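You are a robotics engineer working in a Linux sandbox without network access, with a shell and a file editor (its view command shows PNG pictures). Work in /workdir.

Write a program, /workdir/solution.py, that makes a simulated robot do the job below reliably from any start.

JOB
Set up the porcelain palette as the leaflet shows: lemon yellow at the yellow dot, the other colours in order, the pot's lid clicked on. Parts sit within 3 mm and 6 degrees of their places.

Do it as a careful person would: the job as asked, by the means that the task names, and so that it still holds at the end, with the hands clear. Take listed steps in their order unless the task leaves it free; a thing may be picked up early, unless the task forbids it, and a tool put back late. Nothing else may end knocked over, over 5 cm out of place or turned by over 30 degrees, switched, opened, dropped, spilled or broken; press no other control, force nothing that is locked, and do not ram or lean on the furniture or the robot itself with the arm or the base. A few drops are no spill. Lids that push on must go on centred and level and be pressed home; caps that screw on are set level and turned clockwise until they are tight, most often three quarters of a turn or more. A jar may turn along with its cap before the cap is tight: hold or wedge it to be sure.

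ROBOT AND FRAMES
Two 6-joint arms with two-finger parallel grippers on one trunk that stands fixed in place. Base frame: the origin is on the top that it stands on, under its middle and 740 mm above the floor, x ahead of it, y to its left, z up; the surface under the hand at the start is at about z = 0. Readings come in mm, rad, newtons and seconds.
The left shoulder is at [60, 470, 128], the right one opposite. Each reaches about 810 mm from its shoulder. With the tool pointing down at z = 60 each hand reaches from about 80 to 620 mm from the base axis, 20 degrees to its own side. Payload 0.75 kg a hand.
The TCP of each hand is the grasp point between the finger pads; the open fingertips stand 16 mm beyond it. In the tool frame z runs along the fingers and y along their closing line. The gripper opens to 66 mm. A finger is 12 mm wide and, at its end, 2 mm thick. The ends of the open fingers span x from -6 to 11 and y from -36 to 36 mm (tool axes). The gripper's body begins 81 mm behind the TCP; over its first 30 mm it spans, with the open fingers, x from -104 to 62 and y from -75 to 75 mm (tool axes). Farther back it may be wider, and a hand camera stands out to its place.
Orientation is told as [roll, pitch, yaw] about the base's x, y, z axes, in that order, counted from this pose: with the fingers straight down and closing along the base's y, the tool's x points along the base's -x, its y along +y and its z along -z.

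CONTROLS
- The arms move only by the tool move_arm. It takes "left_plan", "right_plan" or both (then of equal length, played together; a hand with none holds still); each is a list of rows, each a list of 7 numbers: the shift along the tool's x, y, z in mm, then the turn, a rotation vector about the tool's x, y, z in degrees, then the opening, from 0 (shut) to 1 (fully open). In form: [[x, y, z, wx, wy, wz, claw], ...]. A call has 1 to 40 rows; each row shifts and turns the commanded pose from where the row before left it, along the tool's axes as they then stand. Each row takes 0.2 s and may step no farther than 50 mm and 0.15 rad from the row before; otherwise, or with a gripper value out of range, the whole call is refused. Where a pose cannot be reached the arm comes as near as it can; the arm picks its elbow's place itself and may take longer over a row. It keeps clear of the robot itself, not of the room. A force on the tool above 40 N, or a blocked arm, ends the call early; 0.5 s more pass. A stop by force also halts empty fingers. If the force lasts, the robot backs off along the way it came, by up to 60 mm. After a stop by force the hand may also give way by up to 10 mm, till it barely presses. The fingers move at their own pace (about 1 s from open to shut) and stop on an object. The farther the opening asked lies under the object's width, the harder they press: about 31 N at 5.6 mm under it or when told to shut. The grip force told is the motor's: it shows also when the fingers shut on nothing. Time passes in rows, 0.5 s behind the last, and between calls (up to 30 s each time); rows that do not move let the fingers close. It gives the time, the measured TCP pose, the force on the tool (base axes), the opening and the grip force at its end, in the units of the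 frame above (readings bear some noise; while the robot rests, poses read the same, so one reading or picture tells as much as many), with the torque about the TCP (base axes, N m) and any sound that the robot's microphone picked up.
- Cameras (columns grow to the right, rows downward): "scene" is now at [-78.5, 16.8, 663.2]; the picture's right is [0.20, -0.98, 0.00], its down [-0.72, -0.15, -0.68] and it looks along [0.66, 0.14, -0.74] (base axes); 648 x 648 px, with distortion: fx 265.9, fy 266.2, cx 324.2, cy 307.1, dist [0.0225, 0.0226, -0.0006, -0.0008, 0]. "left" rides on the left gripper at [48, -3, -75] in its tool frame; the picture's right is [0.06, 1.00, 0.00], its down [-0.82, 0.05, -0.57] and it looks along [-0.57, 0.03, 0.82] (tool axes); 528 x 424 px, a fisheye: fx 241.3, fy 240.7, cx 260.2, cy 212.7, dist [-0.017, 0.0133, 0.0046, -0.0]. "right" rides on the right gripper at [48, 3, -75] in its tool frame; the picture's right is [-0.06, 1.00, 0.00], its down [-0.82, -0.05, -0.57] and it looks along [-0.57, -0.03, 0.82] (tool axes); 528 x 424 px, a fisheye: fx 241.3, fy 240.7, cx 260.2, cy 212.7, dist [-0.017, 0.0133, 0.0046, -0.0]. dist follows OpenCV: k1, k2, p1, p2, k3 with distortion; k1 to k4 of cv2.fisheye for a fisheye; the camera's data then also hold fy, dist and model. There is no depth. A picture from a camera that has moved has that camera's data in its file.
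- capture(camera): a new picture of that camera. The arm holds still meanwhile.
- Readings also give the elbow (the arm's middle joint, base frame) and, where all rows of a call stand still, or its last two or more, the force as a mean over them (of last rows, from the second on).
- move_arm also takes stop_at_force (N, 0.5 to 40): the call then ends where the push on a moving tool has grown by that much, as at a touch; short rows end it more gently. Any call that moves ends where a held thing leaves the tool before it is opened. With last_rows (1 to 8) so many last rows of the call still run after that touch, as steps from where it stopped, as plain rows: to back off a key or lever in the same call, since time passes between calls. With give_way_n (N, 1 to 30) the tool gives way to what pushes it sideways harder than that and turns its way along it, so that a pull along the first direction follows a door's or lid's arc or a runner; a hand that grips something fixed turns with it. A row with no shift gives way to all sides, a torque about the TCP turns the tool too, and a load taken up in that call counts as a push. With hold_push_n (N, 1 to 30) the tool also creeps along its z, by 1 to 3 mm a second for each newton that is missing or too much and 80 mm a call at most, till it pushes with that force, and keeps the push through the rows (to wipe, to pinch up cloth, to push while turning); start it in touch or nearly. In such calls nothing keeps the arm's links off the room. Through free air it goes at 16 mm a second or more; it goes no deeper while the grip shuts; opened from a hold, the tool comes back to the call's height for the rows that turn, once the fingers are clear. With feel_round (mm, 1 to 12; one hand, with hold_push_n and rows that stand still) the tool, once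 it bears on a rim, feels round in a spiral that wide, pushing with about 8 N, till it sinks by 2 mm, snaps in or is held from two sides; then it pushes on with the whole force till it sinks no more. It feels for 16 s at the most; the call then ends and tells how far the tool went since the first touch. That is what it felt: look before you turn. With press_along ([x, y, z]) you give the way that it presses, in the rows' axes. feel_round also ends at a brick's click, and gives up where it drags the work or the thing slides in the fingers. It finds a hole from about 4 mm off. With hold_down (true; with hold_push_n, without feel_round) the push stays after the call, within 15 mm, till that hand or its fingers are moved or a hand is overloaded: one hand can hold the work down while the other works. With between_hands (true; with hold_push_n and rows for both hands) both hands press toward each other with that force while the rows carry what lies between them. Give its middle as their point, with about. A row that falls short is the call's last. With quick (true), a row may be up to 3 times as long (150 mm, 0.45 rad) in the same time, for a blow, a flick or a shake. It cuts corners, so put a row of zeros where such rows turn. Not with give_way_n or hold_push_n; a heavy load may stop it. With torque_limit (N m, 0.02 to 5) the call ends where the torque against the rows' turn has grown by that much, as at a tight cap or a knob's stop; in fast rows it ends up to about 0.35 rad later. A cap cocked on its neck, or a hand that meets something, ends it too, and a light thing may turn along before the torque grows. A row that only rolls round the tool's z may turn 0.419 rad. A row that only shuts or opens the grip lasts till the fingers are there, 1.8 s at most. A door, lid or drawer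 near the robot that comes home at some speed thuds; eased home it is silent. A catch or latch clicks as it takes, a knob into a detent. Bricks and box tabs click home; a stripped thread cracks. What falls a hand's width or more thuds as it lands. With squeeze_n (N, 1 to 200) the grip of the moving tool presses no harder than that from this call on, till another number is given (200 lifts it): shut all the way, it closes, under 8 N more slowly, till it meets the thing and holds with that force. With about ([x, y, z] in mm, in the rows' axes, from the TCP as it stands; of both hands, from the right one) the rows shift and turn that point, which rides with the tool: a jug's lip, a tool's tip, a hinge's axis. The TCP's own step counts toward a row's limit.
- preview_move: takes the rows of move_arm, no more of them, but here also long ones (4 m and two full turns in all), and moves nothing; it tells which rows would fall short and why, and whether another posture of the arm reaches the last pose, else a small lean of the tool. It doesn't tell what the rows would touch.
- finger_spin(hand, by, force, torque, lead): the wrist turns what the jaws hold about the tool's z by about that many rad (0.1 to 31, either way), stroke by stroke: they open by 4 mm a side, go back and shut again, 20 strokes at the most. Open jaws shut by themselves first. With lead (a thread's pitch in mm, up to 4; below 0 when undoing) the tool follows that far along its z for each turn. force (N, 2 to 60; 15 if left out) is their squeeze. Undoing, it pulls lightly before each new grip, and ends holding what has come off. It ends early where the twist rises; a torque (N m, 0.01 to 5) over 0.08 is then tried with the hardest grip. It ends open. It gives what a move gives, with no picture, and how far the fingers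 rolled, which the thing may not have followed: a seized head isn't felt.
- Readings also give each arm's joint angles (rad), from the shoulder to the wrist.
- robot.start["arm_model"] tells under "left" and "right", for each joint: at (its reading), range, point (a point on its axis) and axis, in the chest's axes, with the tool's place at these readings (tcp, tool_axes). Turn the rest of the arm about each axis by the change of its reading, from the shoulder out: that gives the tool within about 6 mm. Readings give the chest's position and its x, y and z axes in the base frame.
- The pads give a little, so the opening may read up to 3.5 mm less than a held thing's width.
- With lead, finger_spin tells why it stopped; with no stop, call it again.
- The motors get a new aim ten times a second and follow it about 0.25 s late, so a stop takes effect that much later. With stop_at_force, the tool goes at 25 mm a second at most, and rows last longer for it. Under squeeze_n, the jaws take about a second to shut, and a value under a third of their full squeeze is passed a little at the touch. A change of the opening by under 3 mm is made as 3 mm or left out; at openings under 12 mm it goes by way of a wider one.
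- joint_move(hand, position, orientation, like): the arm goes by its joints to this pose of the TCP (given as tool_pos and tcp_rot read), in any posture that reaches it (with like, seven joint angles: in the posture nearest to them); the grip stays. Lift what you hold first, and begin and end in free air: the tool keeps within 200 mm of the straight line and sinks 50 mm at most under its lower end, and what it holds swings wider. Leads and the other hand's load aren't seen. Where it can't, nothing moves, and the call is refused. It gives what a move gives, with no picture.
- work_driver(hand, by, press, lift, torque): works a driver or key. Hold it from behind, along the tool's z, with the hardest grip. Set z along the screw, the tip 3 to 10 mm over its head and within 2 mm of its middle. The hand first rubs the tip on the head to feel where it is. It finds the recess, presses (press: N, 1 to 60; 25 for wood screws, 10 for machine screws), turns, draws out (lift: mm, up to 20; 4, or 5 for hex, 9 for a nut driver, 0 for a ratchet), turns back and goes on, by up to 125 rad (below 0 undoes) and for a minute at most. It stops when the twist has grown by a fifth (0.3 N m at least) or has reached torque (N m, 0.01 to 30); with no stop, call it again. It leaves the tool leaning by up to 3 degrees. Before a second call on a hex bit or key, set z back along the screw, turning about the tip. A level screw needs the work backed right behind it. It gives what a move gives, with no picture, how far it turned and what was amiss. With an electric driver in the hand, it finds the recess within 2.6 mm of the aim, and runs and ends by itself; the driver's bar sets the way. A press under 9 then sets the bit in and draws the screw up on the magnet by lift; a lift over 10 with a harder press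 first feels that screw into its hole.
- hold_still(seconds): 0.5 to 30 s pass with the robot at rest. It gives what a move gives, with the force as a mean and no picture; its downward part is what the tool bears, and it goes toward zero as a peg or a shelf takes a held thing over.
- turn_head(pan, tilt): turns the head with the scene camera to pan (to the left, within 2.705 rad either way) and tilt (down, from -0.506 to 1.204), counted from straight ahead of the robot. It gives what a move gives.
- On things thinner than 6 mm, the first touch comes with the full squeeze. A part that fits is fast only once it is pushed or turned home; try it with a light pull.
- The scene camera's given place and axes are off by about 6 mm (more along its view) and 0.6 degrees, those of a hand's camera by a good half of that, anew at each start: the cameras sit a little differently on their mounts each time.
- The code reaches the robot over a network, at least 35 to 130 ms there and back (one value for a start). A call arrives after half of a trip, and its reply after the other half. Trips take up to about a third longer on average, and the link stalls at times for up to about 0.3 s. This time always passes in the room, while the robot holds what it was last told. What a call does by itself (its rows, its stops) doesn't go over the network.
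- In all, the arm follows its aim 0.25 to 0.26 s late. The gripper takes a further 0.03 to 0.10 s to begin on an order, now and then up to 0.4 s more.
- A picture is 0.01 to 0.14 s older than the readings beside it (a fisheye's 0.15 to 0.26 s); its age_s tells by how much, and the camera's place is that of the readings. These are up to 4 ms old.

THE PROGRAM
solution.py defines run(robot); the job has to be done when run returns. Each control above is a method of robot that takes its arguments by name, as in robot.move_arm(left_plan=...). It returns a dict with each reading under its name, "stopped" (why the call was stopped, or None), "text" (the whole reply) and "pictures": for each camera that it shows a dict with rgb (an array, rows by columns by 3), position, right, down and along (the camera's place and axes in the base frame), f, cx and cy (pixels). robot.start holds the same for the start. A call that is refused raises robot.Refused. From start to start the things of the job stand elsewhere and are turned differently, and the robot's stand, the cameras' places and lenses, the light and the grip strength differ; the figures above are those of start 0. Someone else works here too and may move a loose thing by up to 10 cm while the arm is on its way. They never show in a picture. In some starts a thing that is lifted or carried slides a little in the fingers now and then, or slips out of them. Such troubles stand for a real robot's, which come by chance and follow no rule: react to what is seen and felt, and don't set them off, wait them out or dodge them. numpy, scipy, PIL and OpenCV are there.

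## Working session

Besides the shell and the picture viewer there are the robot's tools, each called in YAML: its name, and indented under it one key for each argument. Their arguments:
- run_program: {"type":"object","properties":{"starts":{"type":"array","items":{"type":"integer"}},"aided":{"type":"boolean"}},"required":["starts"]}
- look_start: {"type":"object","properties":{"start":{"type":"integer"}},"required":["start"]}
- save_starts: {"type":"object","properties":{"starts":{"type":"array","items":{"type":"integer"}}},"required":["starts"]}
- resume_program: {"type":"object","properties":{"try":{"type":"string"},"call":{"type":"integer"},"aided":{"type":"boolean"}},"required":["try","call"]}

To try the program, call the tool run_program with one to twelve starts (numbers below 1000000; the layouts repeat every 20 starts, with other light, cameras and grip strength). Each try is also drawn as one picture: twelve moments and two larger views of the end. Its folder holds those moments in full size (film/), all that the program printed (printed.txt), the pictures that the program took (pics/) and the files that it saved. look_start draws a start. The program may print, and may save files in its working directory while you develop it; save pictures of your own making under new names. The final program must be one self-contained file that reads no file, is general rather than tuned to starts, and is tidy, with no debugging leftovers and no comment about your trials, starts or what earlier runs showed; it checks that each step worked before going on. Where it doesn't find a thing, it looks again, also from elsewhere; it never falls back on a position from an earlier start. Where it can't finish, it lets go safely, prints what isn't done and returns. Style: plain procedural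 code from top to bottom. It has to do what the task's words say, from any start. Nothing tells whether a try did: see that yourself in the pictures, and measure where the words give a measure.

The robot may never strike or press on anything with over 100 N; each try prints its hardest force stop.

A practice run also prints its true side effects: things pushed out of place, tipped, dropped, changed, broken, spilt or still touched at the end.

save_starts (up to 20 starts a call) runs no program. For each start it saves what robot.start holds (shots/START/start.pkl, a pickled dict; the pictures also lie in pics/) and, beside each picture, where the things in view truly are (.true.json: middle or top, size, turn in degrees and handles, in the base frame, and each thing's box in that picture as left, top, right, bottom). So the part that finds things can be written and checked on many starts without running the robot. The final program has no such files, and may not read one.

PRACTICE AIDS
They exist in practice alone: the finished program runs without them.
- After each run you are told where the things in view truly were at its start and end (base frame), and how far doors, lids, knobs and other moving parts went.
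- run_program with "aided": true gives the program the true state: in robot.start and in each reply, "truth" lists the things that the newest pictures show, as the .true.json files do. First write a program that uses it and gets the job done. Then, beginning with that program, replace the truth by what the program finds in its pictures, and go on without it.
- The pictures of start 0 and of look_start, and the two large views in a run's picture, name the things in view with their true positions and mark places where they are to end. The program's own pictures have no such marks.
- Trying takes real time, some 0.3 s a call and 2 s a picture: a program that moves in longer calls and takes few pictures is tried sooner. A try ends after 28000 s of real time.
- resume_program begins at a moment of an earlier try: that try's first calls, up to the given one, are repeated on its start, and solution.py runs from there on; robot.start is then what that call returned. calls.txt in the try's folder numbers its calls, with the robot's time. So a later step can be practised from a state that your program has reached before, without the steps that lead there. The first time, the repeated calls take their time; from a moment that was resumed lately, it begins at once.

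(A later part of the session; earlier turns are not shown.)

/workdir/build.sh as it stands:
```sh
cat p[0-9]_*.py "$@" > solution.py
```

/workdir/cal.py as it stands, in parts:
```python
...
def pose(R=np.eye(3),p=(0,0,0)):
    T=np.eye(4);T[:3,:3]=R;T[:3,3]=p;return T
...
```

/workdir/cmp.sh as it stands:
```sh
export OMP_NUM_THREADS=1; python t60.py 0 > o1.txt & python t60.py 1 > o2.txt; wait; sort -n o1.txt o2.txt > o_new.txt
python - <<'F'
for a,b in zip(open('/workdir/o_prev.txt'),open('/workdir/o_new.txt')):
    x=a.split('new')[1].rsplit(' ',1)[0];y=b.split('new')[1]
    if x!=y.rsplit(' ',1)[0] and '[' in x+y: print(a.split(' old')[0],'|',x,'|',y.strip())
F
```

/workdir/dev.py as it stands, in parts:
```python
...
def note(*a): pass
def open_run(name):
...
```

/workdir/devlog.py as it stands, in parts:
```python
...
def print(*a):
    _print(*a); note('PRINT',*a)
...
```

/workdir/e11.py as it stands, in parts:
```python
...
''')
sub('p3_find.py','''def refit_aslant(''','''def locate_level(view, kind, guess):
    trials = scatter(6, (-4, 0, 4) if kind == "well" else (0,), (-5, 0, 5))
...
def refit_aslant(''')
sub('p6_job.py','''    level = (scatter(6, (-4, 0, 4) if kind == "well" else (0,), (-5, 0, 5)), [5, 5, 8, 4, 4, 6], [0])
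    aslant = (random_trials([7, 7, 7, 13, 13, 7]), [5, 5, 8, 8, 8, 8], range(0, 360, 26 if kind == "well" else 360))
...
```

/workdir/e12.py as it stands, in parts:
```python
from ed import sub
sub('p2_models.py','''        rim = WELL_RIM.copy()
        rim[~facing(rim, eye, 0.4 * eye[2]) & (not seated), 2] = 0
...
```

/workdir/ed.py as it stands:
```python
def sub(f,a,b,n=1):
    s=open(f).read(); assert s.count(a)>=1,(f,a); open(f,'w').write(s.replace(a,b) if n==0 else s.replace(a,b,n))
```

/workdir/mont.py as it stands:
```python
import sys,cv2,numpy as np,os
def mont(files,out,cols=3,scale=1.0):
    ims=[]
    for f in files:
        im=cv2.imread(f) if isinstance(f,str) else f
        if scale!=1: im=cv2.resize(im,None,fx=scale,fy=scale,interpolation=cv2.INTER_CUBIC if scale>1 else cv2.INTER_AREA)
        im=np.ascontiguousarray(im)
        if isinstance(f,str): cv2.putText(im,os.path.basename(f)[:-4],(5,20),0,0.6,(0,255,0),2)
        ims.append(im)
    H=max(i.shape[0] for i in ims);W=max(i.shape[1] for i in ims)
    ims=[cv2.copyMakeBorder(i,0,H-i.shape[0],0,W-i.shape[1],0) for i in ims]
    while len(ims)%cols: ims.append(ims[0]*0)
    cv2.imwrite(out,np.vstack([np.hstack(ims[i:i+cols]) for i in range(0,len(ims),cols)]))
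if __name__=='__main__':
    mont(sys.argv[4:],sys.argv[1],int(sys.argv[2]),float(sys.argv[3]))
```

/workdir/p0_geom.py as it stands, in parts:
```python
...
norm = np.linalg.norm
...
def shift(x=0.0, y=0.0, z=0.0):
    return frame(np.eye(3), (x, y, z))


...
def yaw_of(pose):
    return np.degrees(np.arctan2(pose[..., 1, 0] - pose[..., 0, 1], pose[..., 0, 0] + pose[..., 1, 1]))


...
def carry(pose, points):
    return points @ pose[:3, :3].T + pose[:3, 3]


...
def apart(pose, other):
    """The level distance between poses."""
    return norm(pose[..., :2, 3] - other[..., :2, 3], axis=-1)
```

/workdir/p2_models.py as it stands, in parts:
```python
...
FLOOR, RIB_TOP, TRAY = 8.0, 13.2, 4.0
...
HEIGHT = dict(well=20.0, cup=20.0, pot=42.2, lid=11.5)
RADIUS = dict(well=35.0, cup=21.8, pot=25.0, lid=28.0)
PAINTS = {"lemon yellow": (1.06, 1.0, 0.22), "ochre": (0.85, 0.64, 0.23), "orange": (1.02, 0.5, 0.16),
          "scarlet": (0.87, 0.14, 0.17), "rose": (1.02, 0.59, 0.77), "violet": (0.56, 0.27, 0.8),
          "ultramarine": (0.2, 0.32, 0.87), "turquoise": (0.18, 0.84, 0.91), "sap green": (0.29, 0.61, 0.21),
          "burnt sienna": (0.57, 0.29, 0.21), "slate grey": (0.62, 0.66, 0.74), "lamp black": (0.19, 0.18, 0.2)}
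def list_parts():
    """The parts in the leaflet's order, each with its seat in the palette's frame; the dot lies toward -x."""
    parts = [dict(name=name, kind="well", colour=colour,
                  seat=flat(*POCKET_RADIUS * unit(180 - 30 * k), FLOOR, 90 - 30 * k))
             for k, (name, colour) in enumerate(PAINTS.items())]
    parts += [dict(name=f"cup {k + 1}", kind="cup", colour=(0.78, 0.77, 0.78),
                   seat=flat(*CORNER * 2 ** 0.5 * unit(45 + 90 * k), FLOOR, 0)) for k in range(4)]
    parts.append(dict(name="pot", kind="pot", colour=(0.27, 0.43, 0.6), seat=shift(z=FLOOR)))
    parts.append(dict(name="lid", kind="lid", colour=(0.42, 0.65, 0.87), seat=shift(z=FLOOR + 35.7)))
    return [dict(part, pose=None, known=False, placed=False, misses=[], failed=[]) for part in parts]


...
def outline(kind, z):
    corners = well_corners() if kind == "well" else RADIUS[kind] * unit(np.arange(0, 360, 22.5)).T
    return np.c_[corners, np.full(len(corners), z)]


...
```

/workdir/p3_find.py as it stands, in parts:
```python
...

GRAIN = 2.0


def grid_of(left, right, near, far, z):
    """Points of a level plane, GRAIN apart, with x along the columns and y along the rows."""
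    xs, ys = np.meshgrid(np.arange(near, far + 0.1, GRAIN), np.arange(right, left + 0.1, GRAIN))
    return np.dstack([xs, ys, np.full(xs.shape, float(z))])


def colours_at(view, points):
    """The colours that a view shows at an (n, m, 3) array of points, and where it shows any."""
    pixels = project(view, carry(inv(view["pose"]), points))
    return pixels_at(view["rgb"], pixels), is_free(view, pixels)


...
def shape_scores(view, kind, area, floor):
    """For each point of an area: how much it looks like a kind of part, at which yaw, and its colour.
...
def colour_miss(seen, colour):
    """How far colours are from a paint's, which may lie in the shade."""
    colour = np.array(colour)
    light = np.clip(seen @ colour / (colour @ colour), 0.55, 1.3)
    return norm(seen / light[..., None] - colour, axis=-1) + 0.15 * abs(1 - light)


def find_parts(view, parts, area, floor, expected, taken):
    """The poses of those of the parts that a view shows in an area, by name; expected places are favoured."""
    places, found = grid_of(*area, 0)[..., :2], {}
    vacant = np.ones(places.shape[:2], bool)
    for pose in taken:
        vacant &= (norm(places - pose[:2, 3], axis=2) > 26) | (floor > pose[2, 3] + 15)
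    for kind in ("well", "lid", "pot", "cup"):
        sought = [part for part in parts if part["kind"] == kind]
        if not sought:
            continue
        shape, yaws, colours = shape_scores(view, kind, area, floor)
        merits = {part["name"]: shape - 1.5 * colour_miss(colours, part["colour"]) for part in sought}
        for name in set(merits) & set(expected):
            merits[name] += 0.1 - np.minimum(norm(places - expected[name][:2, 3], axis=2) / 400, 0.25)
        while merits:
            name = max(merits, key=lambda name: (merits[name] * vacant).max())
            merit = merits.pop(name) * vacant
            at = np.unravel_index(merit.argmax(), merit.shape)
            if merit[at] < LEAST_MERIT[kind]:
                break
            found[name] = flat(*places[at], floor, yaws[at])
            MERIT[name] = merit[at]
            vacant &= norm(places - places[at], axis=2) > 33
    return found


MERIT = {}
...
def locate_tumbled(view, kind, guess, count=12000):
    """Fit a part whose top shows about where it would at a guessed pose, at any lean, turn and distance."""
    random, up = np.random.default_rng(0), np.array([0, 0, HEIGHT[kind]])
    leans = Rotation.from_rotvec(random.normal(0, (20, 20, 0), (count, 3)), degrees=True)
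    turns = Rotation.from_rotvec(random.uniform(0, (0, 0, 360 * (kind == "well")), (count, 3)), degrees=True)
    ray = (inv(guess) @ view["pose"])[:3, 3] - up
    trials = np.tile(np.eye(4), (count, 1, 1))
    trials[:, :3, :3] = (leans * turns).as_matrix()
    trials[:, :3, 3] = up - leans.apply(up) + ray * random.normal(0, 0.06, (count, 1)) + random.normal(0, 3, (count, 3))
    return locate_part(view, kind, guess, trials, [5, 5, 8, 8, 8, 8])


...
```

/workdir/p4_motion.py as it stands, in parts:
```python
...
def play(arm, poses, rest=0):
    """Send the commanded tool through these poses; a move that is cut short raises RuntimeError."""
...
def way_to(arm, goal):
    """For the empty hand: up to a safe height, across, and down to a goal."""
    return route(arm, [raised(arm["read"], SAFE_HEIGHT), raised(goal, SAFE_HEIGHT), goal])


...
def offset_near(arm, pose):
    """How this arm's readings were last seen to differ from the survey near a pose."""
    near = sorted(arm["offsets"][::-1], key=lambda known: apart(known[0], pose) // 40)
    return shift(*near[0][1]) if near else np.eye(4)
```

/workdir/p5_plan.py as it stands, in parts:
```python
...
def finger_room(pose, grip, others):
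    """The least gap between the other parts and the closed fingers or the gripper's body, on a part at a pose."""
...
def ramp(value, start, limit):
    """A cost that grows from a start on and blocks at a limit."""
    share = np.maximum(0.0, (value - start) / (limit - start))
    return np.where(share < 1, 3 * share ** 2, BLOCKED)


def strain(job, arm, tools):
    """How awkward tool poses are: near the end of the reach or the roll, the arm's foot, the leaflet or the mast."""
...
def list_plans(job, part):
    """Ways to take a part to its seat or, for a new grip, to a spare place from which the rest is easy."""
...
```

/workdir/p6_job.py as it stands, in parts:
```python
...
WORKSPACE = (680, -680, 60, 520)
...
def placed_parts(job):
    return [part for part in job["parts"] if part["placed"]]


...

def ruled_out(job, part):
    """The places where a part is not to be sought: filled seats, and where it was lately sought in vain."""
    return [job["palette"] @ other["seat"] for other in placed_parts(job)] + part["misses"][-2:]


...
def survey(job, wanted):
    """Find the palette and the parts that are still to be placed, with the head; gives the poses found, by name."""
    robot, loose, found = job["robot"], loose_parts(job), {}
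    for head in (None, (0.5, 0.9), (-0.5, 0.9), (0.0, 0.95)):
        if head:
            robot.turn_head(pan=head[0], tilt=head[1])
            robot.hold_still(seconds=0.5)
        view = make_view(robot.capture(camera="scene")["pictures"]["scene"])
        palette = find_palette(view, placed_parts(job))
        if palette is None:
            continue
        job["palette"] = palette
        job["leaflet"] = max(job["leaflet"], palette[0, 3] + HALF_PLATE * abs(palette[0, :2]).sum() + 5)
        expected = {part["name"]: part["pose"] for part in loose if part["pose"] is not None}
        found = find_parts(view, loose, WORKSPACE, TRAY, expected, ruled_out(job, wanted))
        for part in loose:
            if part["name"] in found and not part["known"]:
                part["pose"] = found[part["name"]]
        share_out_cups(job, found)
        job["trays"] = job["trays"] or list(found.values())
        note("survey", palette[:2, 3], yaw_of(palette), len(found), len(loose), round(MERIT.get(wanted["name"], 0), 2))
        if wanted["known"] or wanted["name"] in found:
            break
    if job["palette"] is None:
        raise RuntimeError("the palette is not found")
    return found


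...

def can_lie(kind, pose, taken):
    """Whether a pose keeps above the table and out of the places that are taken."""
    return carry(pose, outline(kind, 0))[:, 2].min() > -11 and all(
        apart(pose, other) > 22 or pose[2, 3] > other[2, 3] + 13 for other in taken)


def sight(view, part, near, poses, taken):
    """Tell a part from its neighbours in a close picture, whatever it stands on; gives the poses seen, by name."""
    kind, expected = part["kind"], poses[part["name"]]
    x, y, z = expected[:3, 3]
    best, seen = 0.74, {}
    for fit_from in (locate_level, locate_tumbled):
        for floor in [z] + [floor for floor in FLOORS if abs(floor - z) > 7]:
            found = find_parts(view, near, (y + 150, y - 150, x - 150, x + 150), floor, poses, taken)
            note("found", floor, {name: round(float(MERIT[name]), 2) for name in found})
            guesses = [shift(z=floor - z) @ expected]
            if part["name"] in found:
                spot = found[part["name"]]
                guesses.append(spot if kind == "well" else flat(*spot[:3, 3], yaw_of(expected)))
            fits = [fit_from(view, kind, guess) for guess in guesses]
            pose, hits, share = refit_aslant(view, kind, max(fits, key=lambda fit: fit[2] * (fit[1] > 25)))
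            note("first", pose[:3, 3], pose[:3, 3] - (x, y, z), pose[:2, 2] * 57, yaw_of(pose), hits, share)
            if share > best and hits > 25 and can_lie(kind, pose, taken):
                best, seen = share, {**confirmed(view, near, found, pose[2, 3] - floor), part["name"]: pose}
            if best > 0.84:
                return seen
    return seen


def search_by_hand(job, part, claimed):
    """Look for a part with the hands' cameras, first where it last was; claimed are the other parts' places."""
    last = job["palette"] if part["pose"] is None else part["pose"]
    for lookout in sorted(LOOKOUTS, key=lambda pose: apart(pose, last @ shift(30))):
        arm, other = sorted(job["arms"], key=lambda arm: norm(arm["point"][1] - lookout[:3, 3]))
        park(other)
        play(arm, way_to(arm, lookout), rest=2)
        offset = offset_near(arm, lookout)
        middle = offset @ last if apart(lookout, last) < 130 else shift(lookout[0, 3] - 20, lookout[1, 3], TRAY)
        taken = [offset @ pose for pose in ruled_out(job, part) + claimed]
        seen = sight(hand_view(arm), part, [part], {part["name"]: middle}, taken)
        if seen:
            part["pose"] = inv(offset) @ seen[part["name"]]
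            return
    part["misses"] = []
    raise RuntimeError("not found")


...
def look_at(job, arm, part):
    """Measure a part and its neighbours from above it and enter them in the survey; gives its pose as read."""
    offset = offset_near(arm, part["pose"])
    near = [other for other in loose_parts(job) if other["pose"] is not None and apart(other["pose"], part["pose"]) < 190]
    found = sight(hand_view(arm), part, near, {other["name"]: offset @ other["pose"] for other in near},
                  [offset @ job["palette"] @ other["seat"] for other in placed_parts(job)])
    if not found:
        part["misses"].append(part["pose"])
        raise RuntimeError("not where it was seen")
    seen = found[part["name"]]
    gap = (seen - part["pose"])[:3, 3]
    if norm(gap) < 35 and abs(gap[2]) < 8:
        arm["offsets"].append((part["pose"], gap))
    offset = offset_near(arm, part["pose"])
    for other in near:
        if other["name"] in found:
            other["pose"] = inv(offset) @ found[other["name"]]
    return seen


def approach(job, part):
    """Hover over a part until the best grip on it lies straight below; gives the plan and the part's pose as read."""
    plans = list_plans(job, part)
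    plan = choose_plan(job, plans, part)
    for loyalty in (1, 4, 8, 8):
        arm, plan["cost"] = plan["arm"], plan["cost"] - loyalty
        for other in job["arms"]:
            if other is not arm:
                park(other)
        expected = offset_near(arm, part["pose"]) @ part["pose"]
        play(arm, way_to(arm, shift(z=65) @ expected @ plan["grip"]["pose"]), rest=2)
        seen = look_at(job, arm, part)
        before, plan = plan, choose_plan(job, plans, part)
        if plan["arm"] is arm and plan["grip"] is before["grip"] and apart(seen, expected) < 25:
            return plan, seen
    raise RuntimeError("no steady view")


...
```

View /workdir/v/a.png

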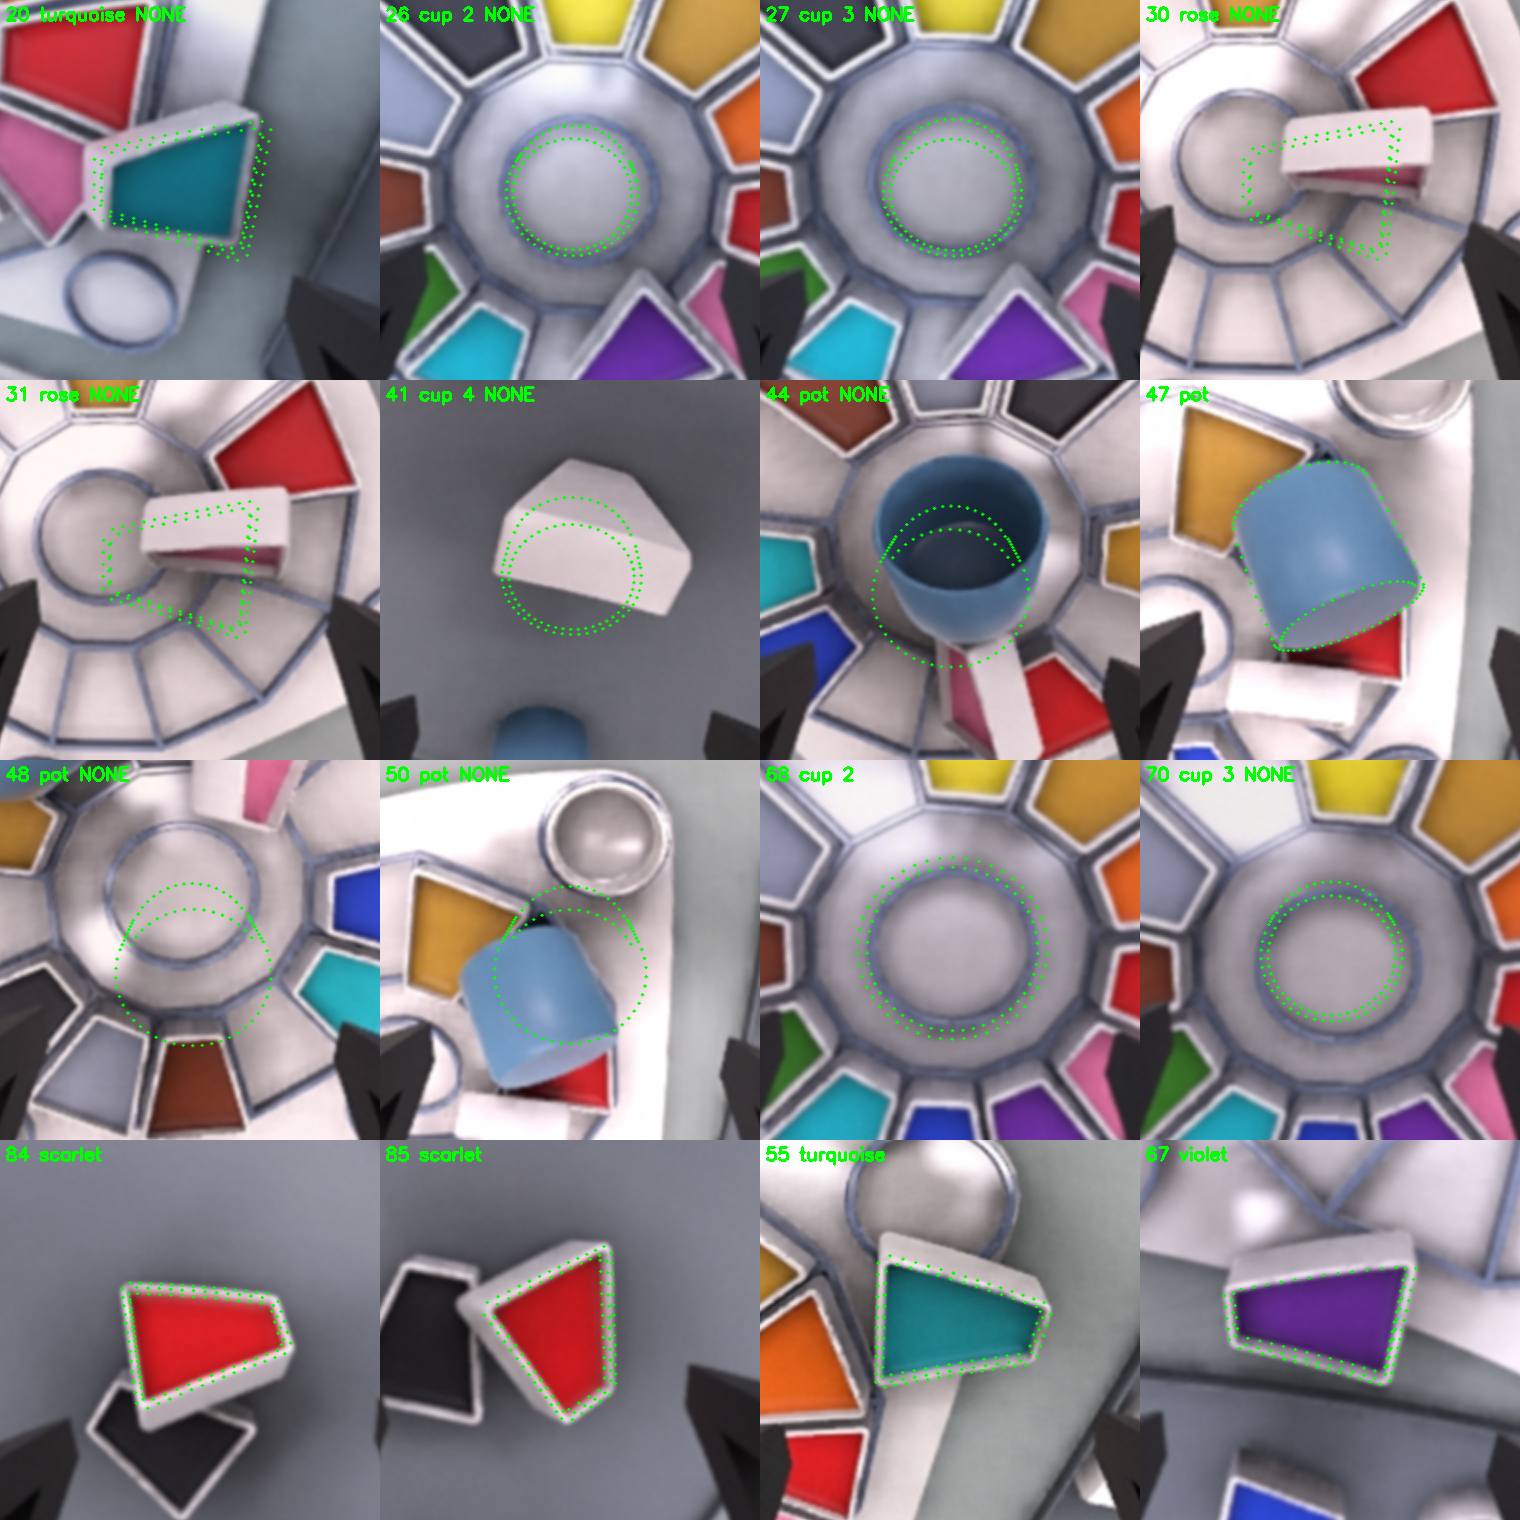

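```bash
cd /workdir && tail -12 runs/031_start21/notes.txt | cut -c1-100; cat > t62.py <<'E'
from dev import *
L,view=open_run('031_start21');n=len([l for l in L if l[0]=='view'])
parts=list_parts();v=view(n-1);b=parts[11]
f=find_parts(v,[b],(-300,-600,200,520),TRAY,{},[]);print(f['lamp black'][:2,3],yaw_of(f['lamp black']),MERIT)
sh,y,c=shape_scores(v,'well',(-400,-460,310,370),TRAY);at=np.unravel_index(sh.argmax(),sh.shape);print(sh[at],c[at],colour_miss(c[at],b['colour']))
f=find_parts(v,[b],WORKSPACE,TRAY,{},[]);print(f['lamp black'][:2,3],yaw_of(f['lamp black']),MERIT)
E
python t62.py
```

```text
palette [ 0.   0.6  0.2 -1.5 -3.   3. ] 340 0.71
RESULT lid [ 0.2 -0.6 -0.   0.   0.  -0. ] 46 0.96 1.00
settle [ 1.   0.8 -0.5] [-3.8 -1.6 -4.   1.4  0.8 -3.4] [ 0.9  0.4  1.6 -0.1  1.2  2. ]
settle [ 0.4  0.1 -0.9] [-3.9 -1.4 -5.8  2.1  4.4 -3.6] [ 0.9  0.4  1.6 -0.1  1.2  2. ]
bear 5 0.00 [-0.9 -0.1  0.7] [0.36, 1.67, 3.98]
bear 11 0.00 [-1.3 -0.4  0.5] [1.59, 2.06, 10.61]
TEXT 929 move_arm None ['heard: snap']
bear 17 0.00 [-1.5 -0.9 -0.6] [3.75, 5.08, 16.36]
#view 239 call 932
palette [0.1 0.4 0.6 0.1 0.1 0. ] 351 0.74
RESULT lid [ 0.3 -0.5 -1.5  0.  -0.   0. ] 48 0.92 0.98
PRINT Not done: lamp black
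[ 364. -448.] -72.00000000000001 {'lamp black': np.float64(0.7694535541657637)}
0.4657824 [0.55 0.56 0.58] 0.46995601741922177
[ 364. -448.] -72.00000000000001 {'lamp black': np.float64(0.7694535541657637)}
```

```bash
cd /workdir && grep -B1 "^survey" runs/031_start21/notes.txt | tail -5; cat > t62.py <<'E'
from dev import *
L,view=open_run('031_start21');V=[l[1] for l in L if l[0]=='view'];n=max(i for i,x in enumerate(V) if x['model']!='fisheye')
parts=list_parts();v=view(n);b=parts[11]
f=find_parts(v,[b],(-300,-600,200,520),TRAY,{},[]);print(f['lamp black'][:2,3],yaw_of(f['lamp black']),MERIT)
sh,y,c=shape_scores(v,'well',(-400,-460,310,370),TRAY);at=np.unravel_index(sh.argmax(),sh.shape);print(sh[at],c[at],colour_miss(c[at],b['colour']))
f=find_parts(v,[b],WORKSPACE,TRAY,{},[]);print(f['lamp black'][:2,3],yaw_of(f['lamp black']),MERIT)
E
python t62.py
```

```text
#view 236 call 909
survey [ 319.6 -116.9] -4.42 1 1 0.70
--
#view 237 call 916
survey [ 319.6 -116.9] -4.43 1 1 0.70
[ 336. -428.] -84.00000000000003 {'lamp black': np.float64(0.8174406222457568)}
0.86945885 [0.18 0.18 0.2 ] 0.016386076347372252
[ 336. -428.] -84.00000000000003 {'lamp black': np.float64(0.8174406222457568)}
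```

```bash
cd /workdir && cat > e13.py <<'E'
from ed import sub
sub('p3_find.py','''    trials[:, :3, 3] = up - leans.apply(up) + ray * random.normal(0, 0.06, (count, 1)) + random.normal(0, 3, (count, 3))
''','''    trials[:, :3, 3] = (up - leans.apply(up) + ray * random.normal(0, 0.06, (count, 1))
                        + random.normal(0, 3 if kind == "well" else 8, (count, 3)))
''')
sub('p3_find.py','''    vacant = np.ones(places.shape[:2], bool)
''','''    vacant = (places[..., 0] > ARM_CORNER[0]) | (abs(places[..., 1]) < ARM_CORNER[1])
''')
sub('p3_find.py','''GRAIN = 2.0
''','''GRAIN = 2.0
ARM_CORNER = (175, 340)
''')
sub('p3_find.py','''def find_parts(''','''def has_colour(view, part, pose):
    """Whether a well at a pose shows its own paint rather than another's."""
    seen = np.median(colours_at(view, carry(pose, grid_of(8, -8, -6, 6, 16.7)))[0], axis=(0, 1)) / view["white"]
    note("colour", seen * 100, colour_miss(seen, part["colour"]) - min(colour_miss(seen, paint) for paint in PAINTS.values()))
    return colour_miss(seen, part["colour"]) < min(colour_miss(seen, paint) for paint in PAINTS.values()) + 0.15


def find_parts(''')
sub('p6_job.py','''def ruled_out(job, part):
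    """The places where a part is not to be sought: filled seats, and where it was lately sought in vain."""
    return [job["palette"] @ other["seat"] for other in placed_parts(job)] + part["misses"][-2:]
''','''def filled_seats(job):
    return [job["palette"] @ part["seat"] for part in placed_parts(job)]
''')
sub('p6_job.py','''        found = find_parts(view, loose, WORKSPACE, TRAY, expected, ruled_out(job, wanted))
''','''        found = find_parts(view, loose, WORKSPACE, TRAY, expected, filled_seats(job) + [palette] + wanted["misses"][-2:])
''')
sub('p6_job.py','''def can_lie(kind, pose, taken):
    """Whether a pose keeps above the table and out of the places that are taken."""
    return carry(pose, outline(kind, 0))[:, 2].min() > -11 and all(
        apart(pose, other) > 22 or pose[2, 3] > other[2, 3] + 13 for other in taken)
''','''def is_likely(view, part, pose, taken):
    """Whether a fitted part keeps above the table and out of the places that are taken, and has its colour."""
    return (carry(pose, outline(part["kind"], 0))[:, 2].min() > -11
            and all(apart(pose, other) > 22 or pose[2, 3] > other[2, 3] + 13 for other in taken)
            and (part["kind"] != "well" or has_colour(view, part, pose)))
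''')
sub('p6_job.py','best, seen = 0.74, {}','best, seen = 0.74 if kind == "well" else 0.79, {}')
sub('p6_job.py','can_lie(kind, pose, taken)','is_likely(view, part, pose, taken)')
sub('p6_job.py','''        taken = [offset @ pose for pose in ruled_out(job, part) + claimed]
''','''        taken = [offset @ pose for pose in filled_seats(job) + claimed]
''')
sub('p6_job.py','''                  [offset @ job["palette"] @ other["seat"] for other in placed_parts(job)])
    if not found:
        part["misses"].append(part["pose"])
''','''                  [offset @ seat for seat in filled_seats(job)])
    if not found:
''')
sub('p6_job.py','''        expected = offset_near(arm, part["pose"]) @ part["pose"]
        play(arm, way_to(arm, shift(z=65) @ expected @ plan["grip"]["pose"]), rest=2)
        seen = look_at(job, arm, part)
''','''        expected = offset_near(arm, part["pose"]) @ part["pose"]
        part["trying"] = part["pose"], (arm["name"], plan["grip"]["name"])
        play(arm, way_to(arm, shift(z=65) @ expected @ plan["grip"]["pose"]), rest=2)
        seen = look_at(job, arm, part)
''')
E
grep -n '"failed"\|"misses"' p*.py
```

```text
p5_plan.py:100:        plan["cost"] += 2 * part["failed"].count((plan["arm"]["name"], plan["grip"]["name"]))
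p6_job.py:19:    return [job["palette"] @ other["seat"] for other in placed_parts(job)] + part["misses"][-2:]
p6_job.py:114:    part["misses"] = []
p6_job.py:127:        part["misses"].append(part["pose"])
p6_job.py:165:    part["failed"].append((arm["name"], grip["name"]))
p6_job.py:178:        part["misses"].append(part["pose"])
p6_job.py:180:    part["failed"].pop()
```

```bash
cd /workdir && python - <<'E'
s=open('e13.py').read()
s=s.replace('''        part["trying"] = part["pose"], (arm["name"], plan["grip"]["name"])
''','''        part.update(misses=misses + [part["pose"]], failed=failed + [(arm["name"], plan["grip"]["name"])])
''')
s+='''
sub('p6_job.py',"""    plans = list_plans(job, part)
    plan = choose_plan""","""    plans, misses, failed = list_plans(job, part), part["misses"][-1:], part["failed"]
    plan = choose_plan""")
sub('p6_job.py','wanted["misses"][-2:]','wanted["misses"]')
sub('p6_job.py',"""    part["failed"].append((arm["name"], grip["name"]))
""","")
sub('p6_job.py',"""        part["misses"].append(part["pose"])
        raise RuntimeError("missed")
    part["failed"].pop()
""","""        raise RuntimeError("missed")
    part.update(misses=[], failed=part["failed"][:-1])
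""")
sub('p5_plan.py',"""    costs = [plan["cost"] + strain(job, plan["arm"], part["pose"] @ plan["grip"]["pose"])
             + ramp(finger_room(part["pose"], plan["grip"], others), 14, 4) for plan in plans]
""","""    rooms = np.array([finger_room(part["pose"], plan["grip"], others) for plan in plans])
    costs = [plan["cost"] + strain(job, plan["arm"], part["pose"] @ plan["grip"]["pose"]) for plan in plans]
    costs += np.minimum(ramp(rooms, 14, 4), 16 - rooms.clip(max=4))
""")
sub('p5_plan.py','"The cheapest plan whose grip is free and within reach, both on the part and at the goal."','"The cheapest plan that is within reach, both on the part and at the goal; a tight grip is the last resort."')
sub('p5_plan.py','no grip is free and within reach','out of reach')
sub('p6_job.py',"""grip["width"] + (room + 8 * (not grip["seats"]) if room < 20 else 30))""","""grip["width"] + (max(room, 4) + 8 * (not grip["seats"]) if room < 20 else 30))""")
sub('p6_job.py',"""    home = norm(off[:2]) < 2.5 and off[2] < 2.2 and norm(off[3:]) < 4 and (at_home[1] > 0.84 * hits or kind == "lid")
""","""    low = off[2] < 0.3 or off[2] < 2.2 and (at_home[1] > 0.84 * hits or kind == "lid")
    home = low and norm(off[:2]) < 3 and norm(off[3:]) < 4
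""")
sub('p6_job.py','for _ in range(8):','for _ in range(12):')
'''
open('e13.py','w').write(s)
E
python e13.py && sh cmp.sh; cat > t63.py <<'E'
import dev
from dev import *
M={};k=int(sys.argv[1])
for d in sorted(glob.glob('runs/02[5-9]*')+glob.glob('runs/03*'))[k::2]:
    L,view=open_run(d[5:]);cur='';vid=-1;fits=[]
    for l,nx in zip(L,L[1:]):
        if l[0]=='view': vid+=1;fits=[]
        if l[0]=='part': fits.append(l)
        if l[0]=='note':
            a=l[1]
            if a[0]=='=====':cur=a[1]
            if a[0]=='first' and cur in PAINTS and a[-1]>.8:
                p=[f[4][0] for f in fits if np.allclose(f[4][0][:3,3],a[1])][0];N=[];dev.note=lambda *a:N.append(a)
                has_colour(view(vid),dict(colour=PAINTS[cur]),p);M.setdefault(cur,[]).append((round(N[0][2],2),d[5:],vid))
for c,v in M.items(): print(c,len(v),sorted(v)[-2:])
E
python t63.py 0 > o1.txt & python t63.py 1 > o2.txt; wait; cat o1.txt o2.txt | sed 's/np.float64//g' | sort
```

```text
2 025_start2 137 slate grey |  8 [10.79  3.84  0.81] | 8 [9.75 5.49 0.79] 6.9
15 027_start14 17 ochre |  6 [2.77 3.82 0.85] | 6 [2.1  6.38 0.85] 4.7
21 028_start15 214 turquoise |  8 [15.51 20.79  0.84] | 8 [15.37 20.98  0.84] 6.9
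37 028_start16 282 lamp black |  8 [ 2.34 15.59  0.82] | 8 [ 2.98 16.17  0.83] 7.1
42 028_start16 350 cup 4 |  8 [ 6.34 28.47  0.8 ] | 8 [ 6.62 28.88  0.83] 5.1
44 028_start16 367 pot |  5 [24.27 41.25  0.99] | 8 0.7 2.5
47 028_start16 381 pot |  8 [30.54 52.11  0.76] | 8 0.79 2.3
55 028_start17 179 turquoise |  8 [13.64 12.59  0.82] | 8 [13.6  12.52  0.82] 6.8
57 028_start17 201 sap green |  8 [19.75 21.85  0.83] | 8 [20.16 19.95  0.84] 6.5
61 028_start17 278 cup 2 |  5 [15.05 35.16  0.98] | 5 [14.84 34.91  0.97] 2.4
67 028_start18 82 violet |  1 [13.38 12.96  0.96] | 1 [13.32 13.06  0.95] 0.4
73 029_start18 74 ultramarine |  8 [3.35 2.38 0.82] | 8 [3.55 1.47 0.81] 6.5
83 031_start21 151 cup 1 |  8 [6.36 3.15 0.84] | 8 [6.03 2.93 0.83] 4.2
84 031_start21 217 scarlet |  8 0.82 | 7 [12.69 46.53  0.87] 5.8
85 031_start21 219 scarlet |  8 [12.71 35.63  0.82] | 8 [ 8.23 32.59  0.77] 6.1
burnt sienna 16 [((0.0), '031_start15', 117), ((0.0), '031_start21', 101)]
burnt sienna 16 [((0.0), '031_start17', 106), ((0.0), '031_start24', 98)]
lamp black 12 [((0.0), '030_start16', 134), ((0.0), '031_start15', 135)]
lamp black 16 [((0.0), '031_start24', 120), ((0.05), '028_start17', 244)]
lemon yellow 16 [((0.0), '031_start15', 6), ((0.0), '031_start21', 3)]
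lemon yellow 17 [((0.0), '031_start17', 3), ((0.0), '031_start24', 3)]
ochre 23 [((0.0), '031_start15', 20), ((0.0), '031_start21', 12)]
ochre 25 [((0.0), '031_start17', 14), ((0.0), '031_start24', 12)]
orange 32 [((0.0), '031_start15', 34), ((0.0), '031_start21', 22)]
orange 35 [((0.0), '031_start24', 21), ((0.0), '031_start24', 25)]
rose 15 [((0.0), '031_start15', 56), ((0.0), '031_start21', 43)]
rose 17 [((0.0), '031_start17', 47), ((0.0), '031_start24', 44)]
sap green 24 [((0.0), '031_start21', 89), ((0.0), '031_start21', 92)]
sap green 31 [((0.0), '031_start24', 85), ((0.0), '031_start24', 89)]
scarlet 26 [((0.0), '031_start17', 36), ((0.0), '031_start24', 34)]
scarlet 30 [((0.0), '031_start21', 219), ((0.0), '031_start21', 220)]
slate grey 19 [((0.0), '031_start21', 111), ((0.0), '031_start21', 115)]
slate grey 22 [((0.0), '031_start24', 107), ((0.0), '031_start24', 111)]
turquoise 22 [((0.0), '031_start24', 72), ((0.0), '031_start24', 76)]
turquoise 25 [((0.0), '031_start21', 72), ((0.0), '031_start21', 76)]
ultramarine 22 [((0.0), '031_start15', 83), ((0.0), '031_start21', 62)]
ultramarine 25 [((0.0), '031_start17', 68), ((0.0), '031_start24', 63)]
violet 23 [((0.0), '031_start17', 57), ((0.0), '031_start24', 53)]
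violet 24 [((0.0), '031_start15', 70), ((0.0), '031_start21', 53)]
```

```bash
cd /workdir && sed -i 's/3 if kind == "well" else 8, (count, 3)/3 if kind == "well" else 12, (count, 3)/; s/PAINTS.values()) + 0.15/PAINTS.values()) + 0.1/' p3_find.py && sh cmp.sh | grep -E "pot|cup"; sh build.sh devlog.py devdrop.py
```

```text
42 028_start16 350 cup 4 |  8 [ 6.34 28.47  0.8 ] | 8 [ 6.68 28.92  0.83] 5.5
44 028_start16 367 pot |  5 [24.27 41.25  0.99] | 8 0.69 2.5
47 028_start16 381 pot |  8 [30.54 52.11  0.76] | 8 0.78 2.3
48 028_start16 389 pot |  8 1.0 | 5 [-5.33  3.69  0.87] 0.7
61 028_start17 278 cup 2 |  5 [15.05 35.16  0.98] | 5 [14.82 34.92  0.97] 2.5
83 031_start21 151 cup 1 |  8 [6.36 3.15 0.84] | 8 [6.03 2.93 0.83] 4.2
```

```bash
cd /workdir && cat > e14.py <<'E'
from ed import sub
s=open('p3_find.py').read()
a=s.index('def has_colour(');b=s.index('def find_parts(')
s=s[:a]+'''def has_colour(view, part, pose):
    """Whether a part at a pose shows its own colour rather than another paint's or the bare porcelain's."""
    middle = carry(pose, grid_of(8, -8, -6, 6, HEIGHT[part["kind"]] - 3.3))
    seen = np.median(colours_at(view, middle)[0], axis=(0, 1)) / view["white"]
    rivals = PAINTS.values() if part["kind"] == "well" else [PORCELAIN]
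    note("colour", seen * 100, colour_miss(seen, part["colour"]) - min(colour_miss(seen, rival) for rival in rivals))
    return colour_miss(seen, part["colour"]) < min(colour_miss(seen, rival) for rival in rivals) + 0.1


'''+s[b:]
open('p3_find.py','w').write(s)
sub('p2_models.py','colour=(0.78, 0.77, 0.78),','colour=PORCELAIN,')
sub('p2_models.py','PAINTS = {','PORCELAIN = (0.78, 0.77, 0.78)\nPAINTS = {')
sub('p6_job.py','''    return (carry(pose, outline(part["kind"], 0))[:, 2].min() > -11
            and all(apart(pose, other) > 22 or pose[2, 3] > other[2, 3] + 13 for other in taken)
            and (part["kind"] != "well" or has_colour(view, part, pose)))
''','''    return (carry(pose, outline(part["kind"], 0))[:, 2].min() > -11 and has_colour(view, part, pose)
            and all(apart(pose, other) > 22 or pose[2, 3] > other[2, 3] + 13 for other in taken))
''')
E
python e14.py; sed -i "s/and cur in PAINTS and/and cur in ('pot','lid') and/; s/has_colour(view(vid),dict(colour=PAINTS\[cur\]),p)/has_colour(view(vid),[q for q in list_parts() if q['name']==cur][0],p)/; s/sorted(v)\[-2:\]/sorted(v)[-4:]/" t63.py;  python t63.py 0 > o1.txt & python t63.py 1 > o2.txt; wait; cat o1.txt o2.txt | sed 's/np.float64//g' | sort;  sh build.sh devlog.py devdrop.py
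```

```text
lid 11 [((-0.27), '025_start2', 216), ((-0.27), '027_start13', 190), ((-0.2), '031_start21', 208), ((-0.17), '025_start4', 209)]
lid 17 [((-0.27), '029_start19', 202), ((-0.21), '027_start14', 212), ((-0.17), '025_start1', 203), ((-0.13), '031_start24', 179)]
pot 18 [((-0.23), '030_start16', 187), ((-0.22), '031_start15', 192), ((0.46), '028_start16', 389), ((0.54), '028_start16', 390)]
pot 20 [((-0.39), '028_start17', 389), ((-0.23), '028_start15', 352), ((-0.23), '029_start16', 209), ((-0.13), '027_start10', 200)]
```

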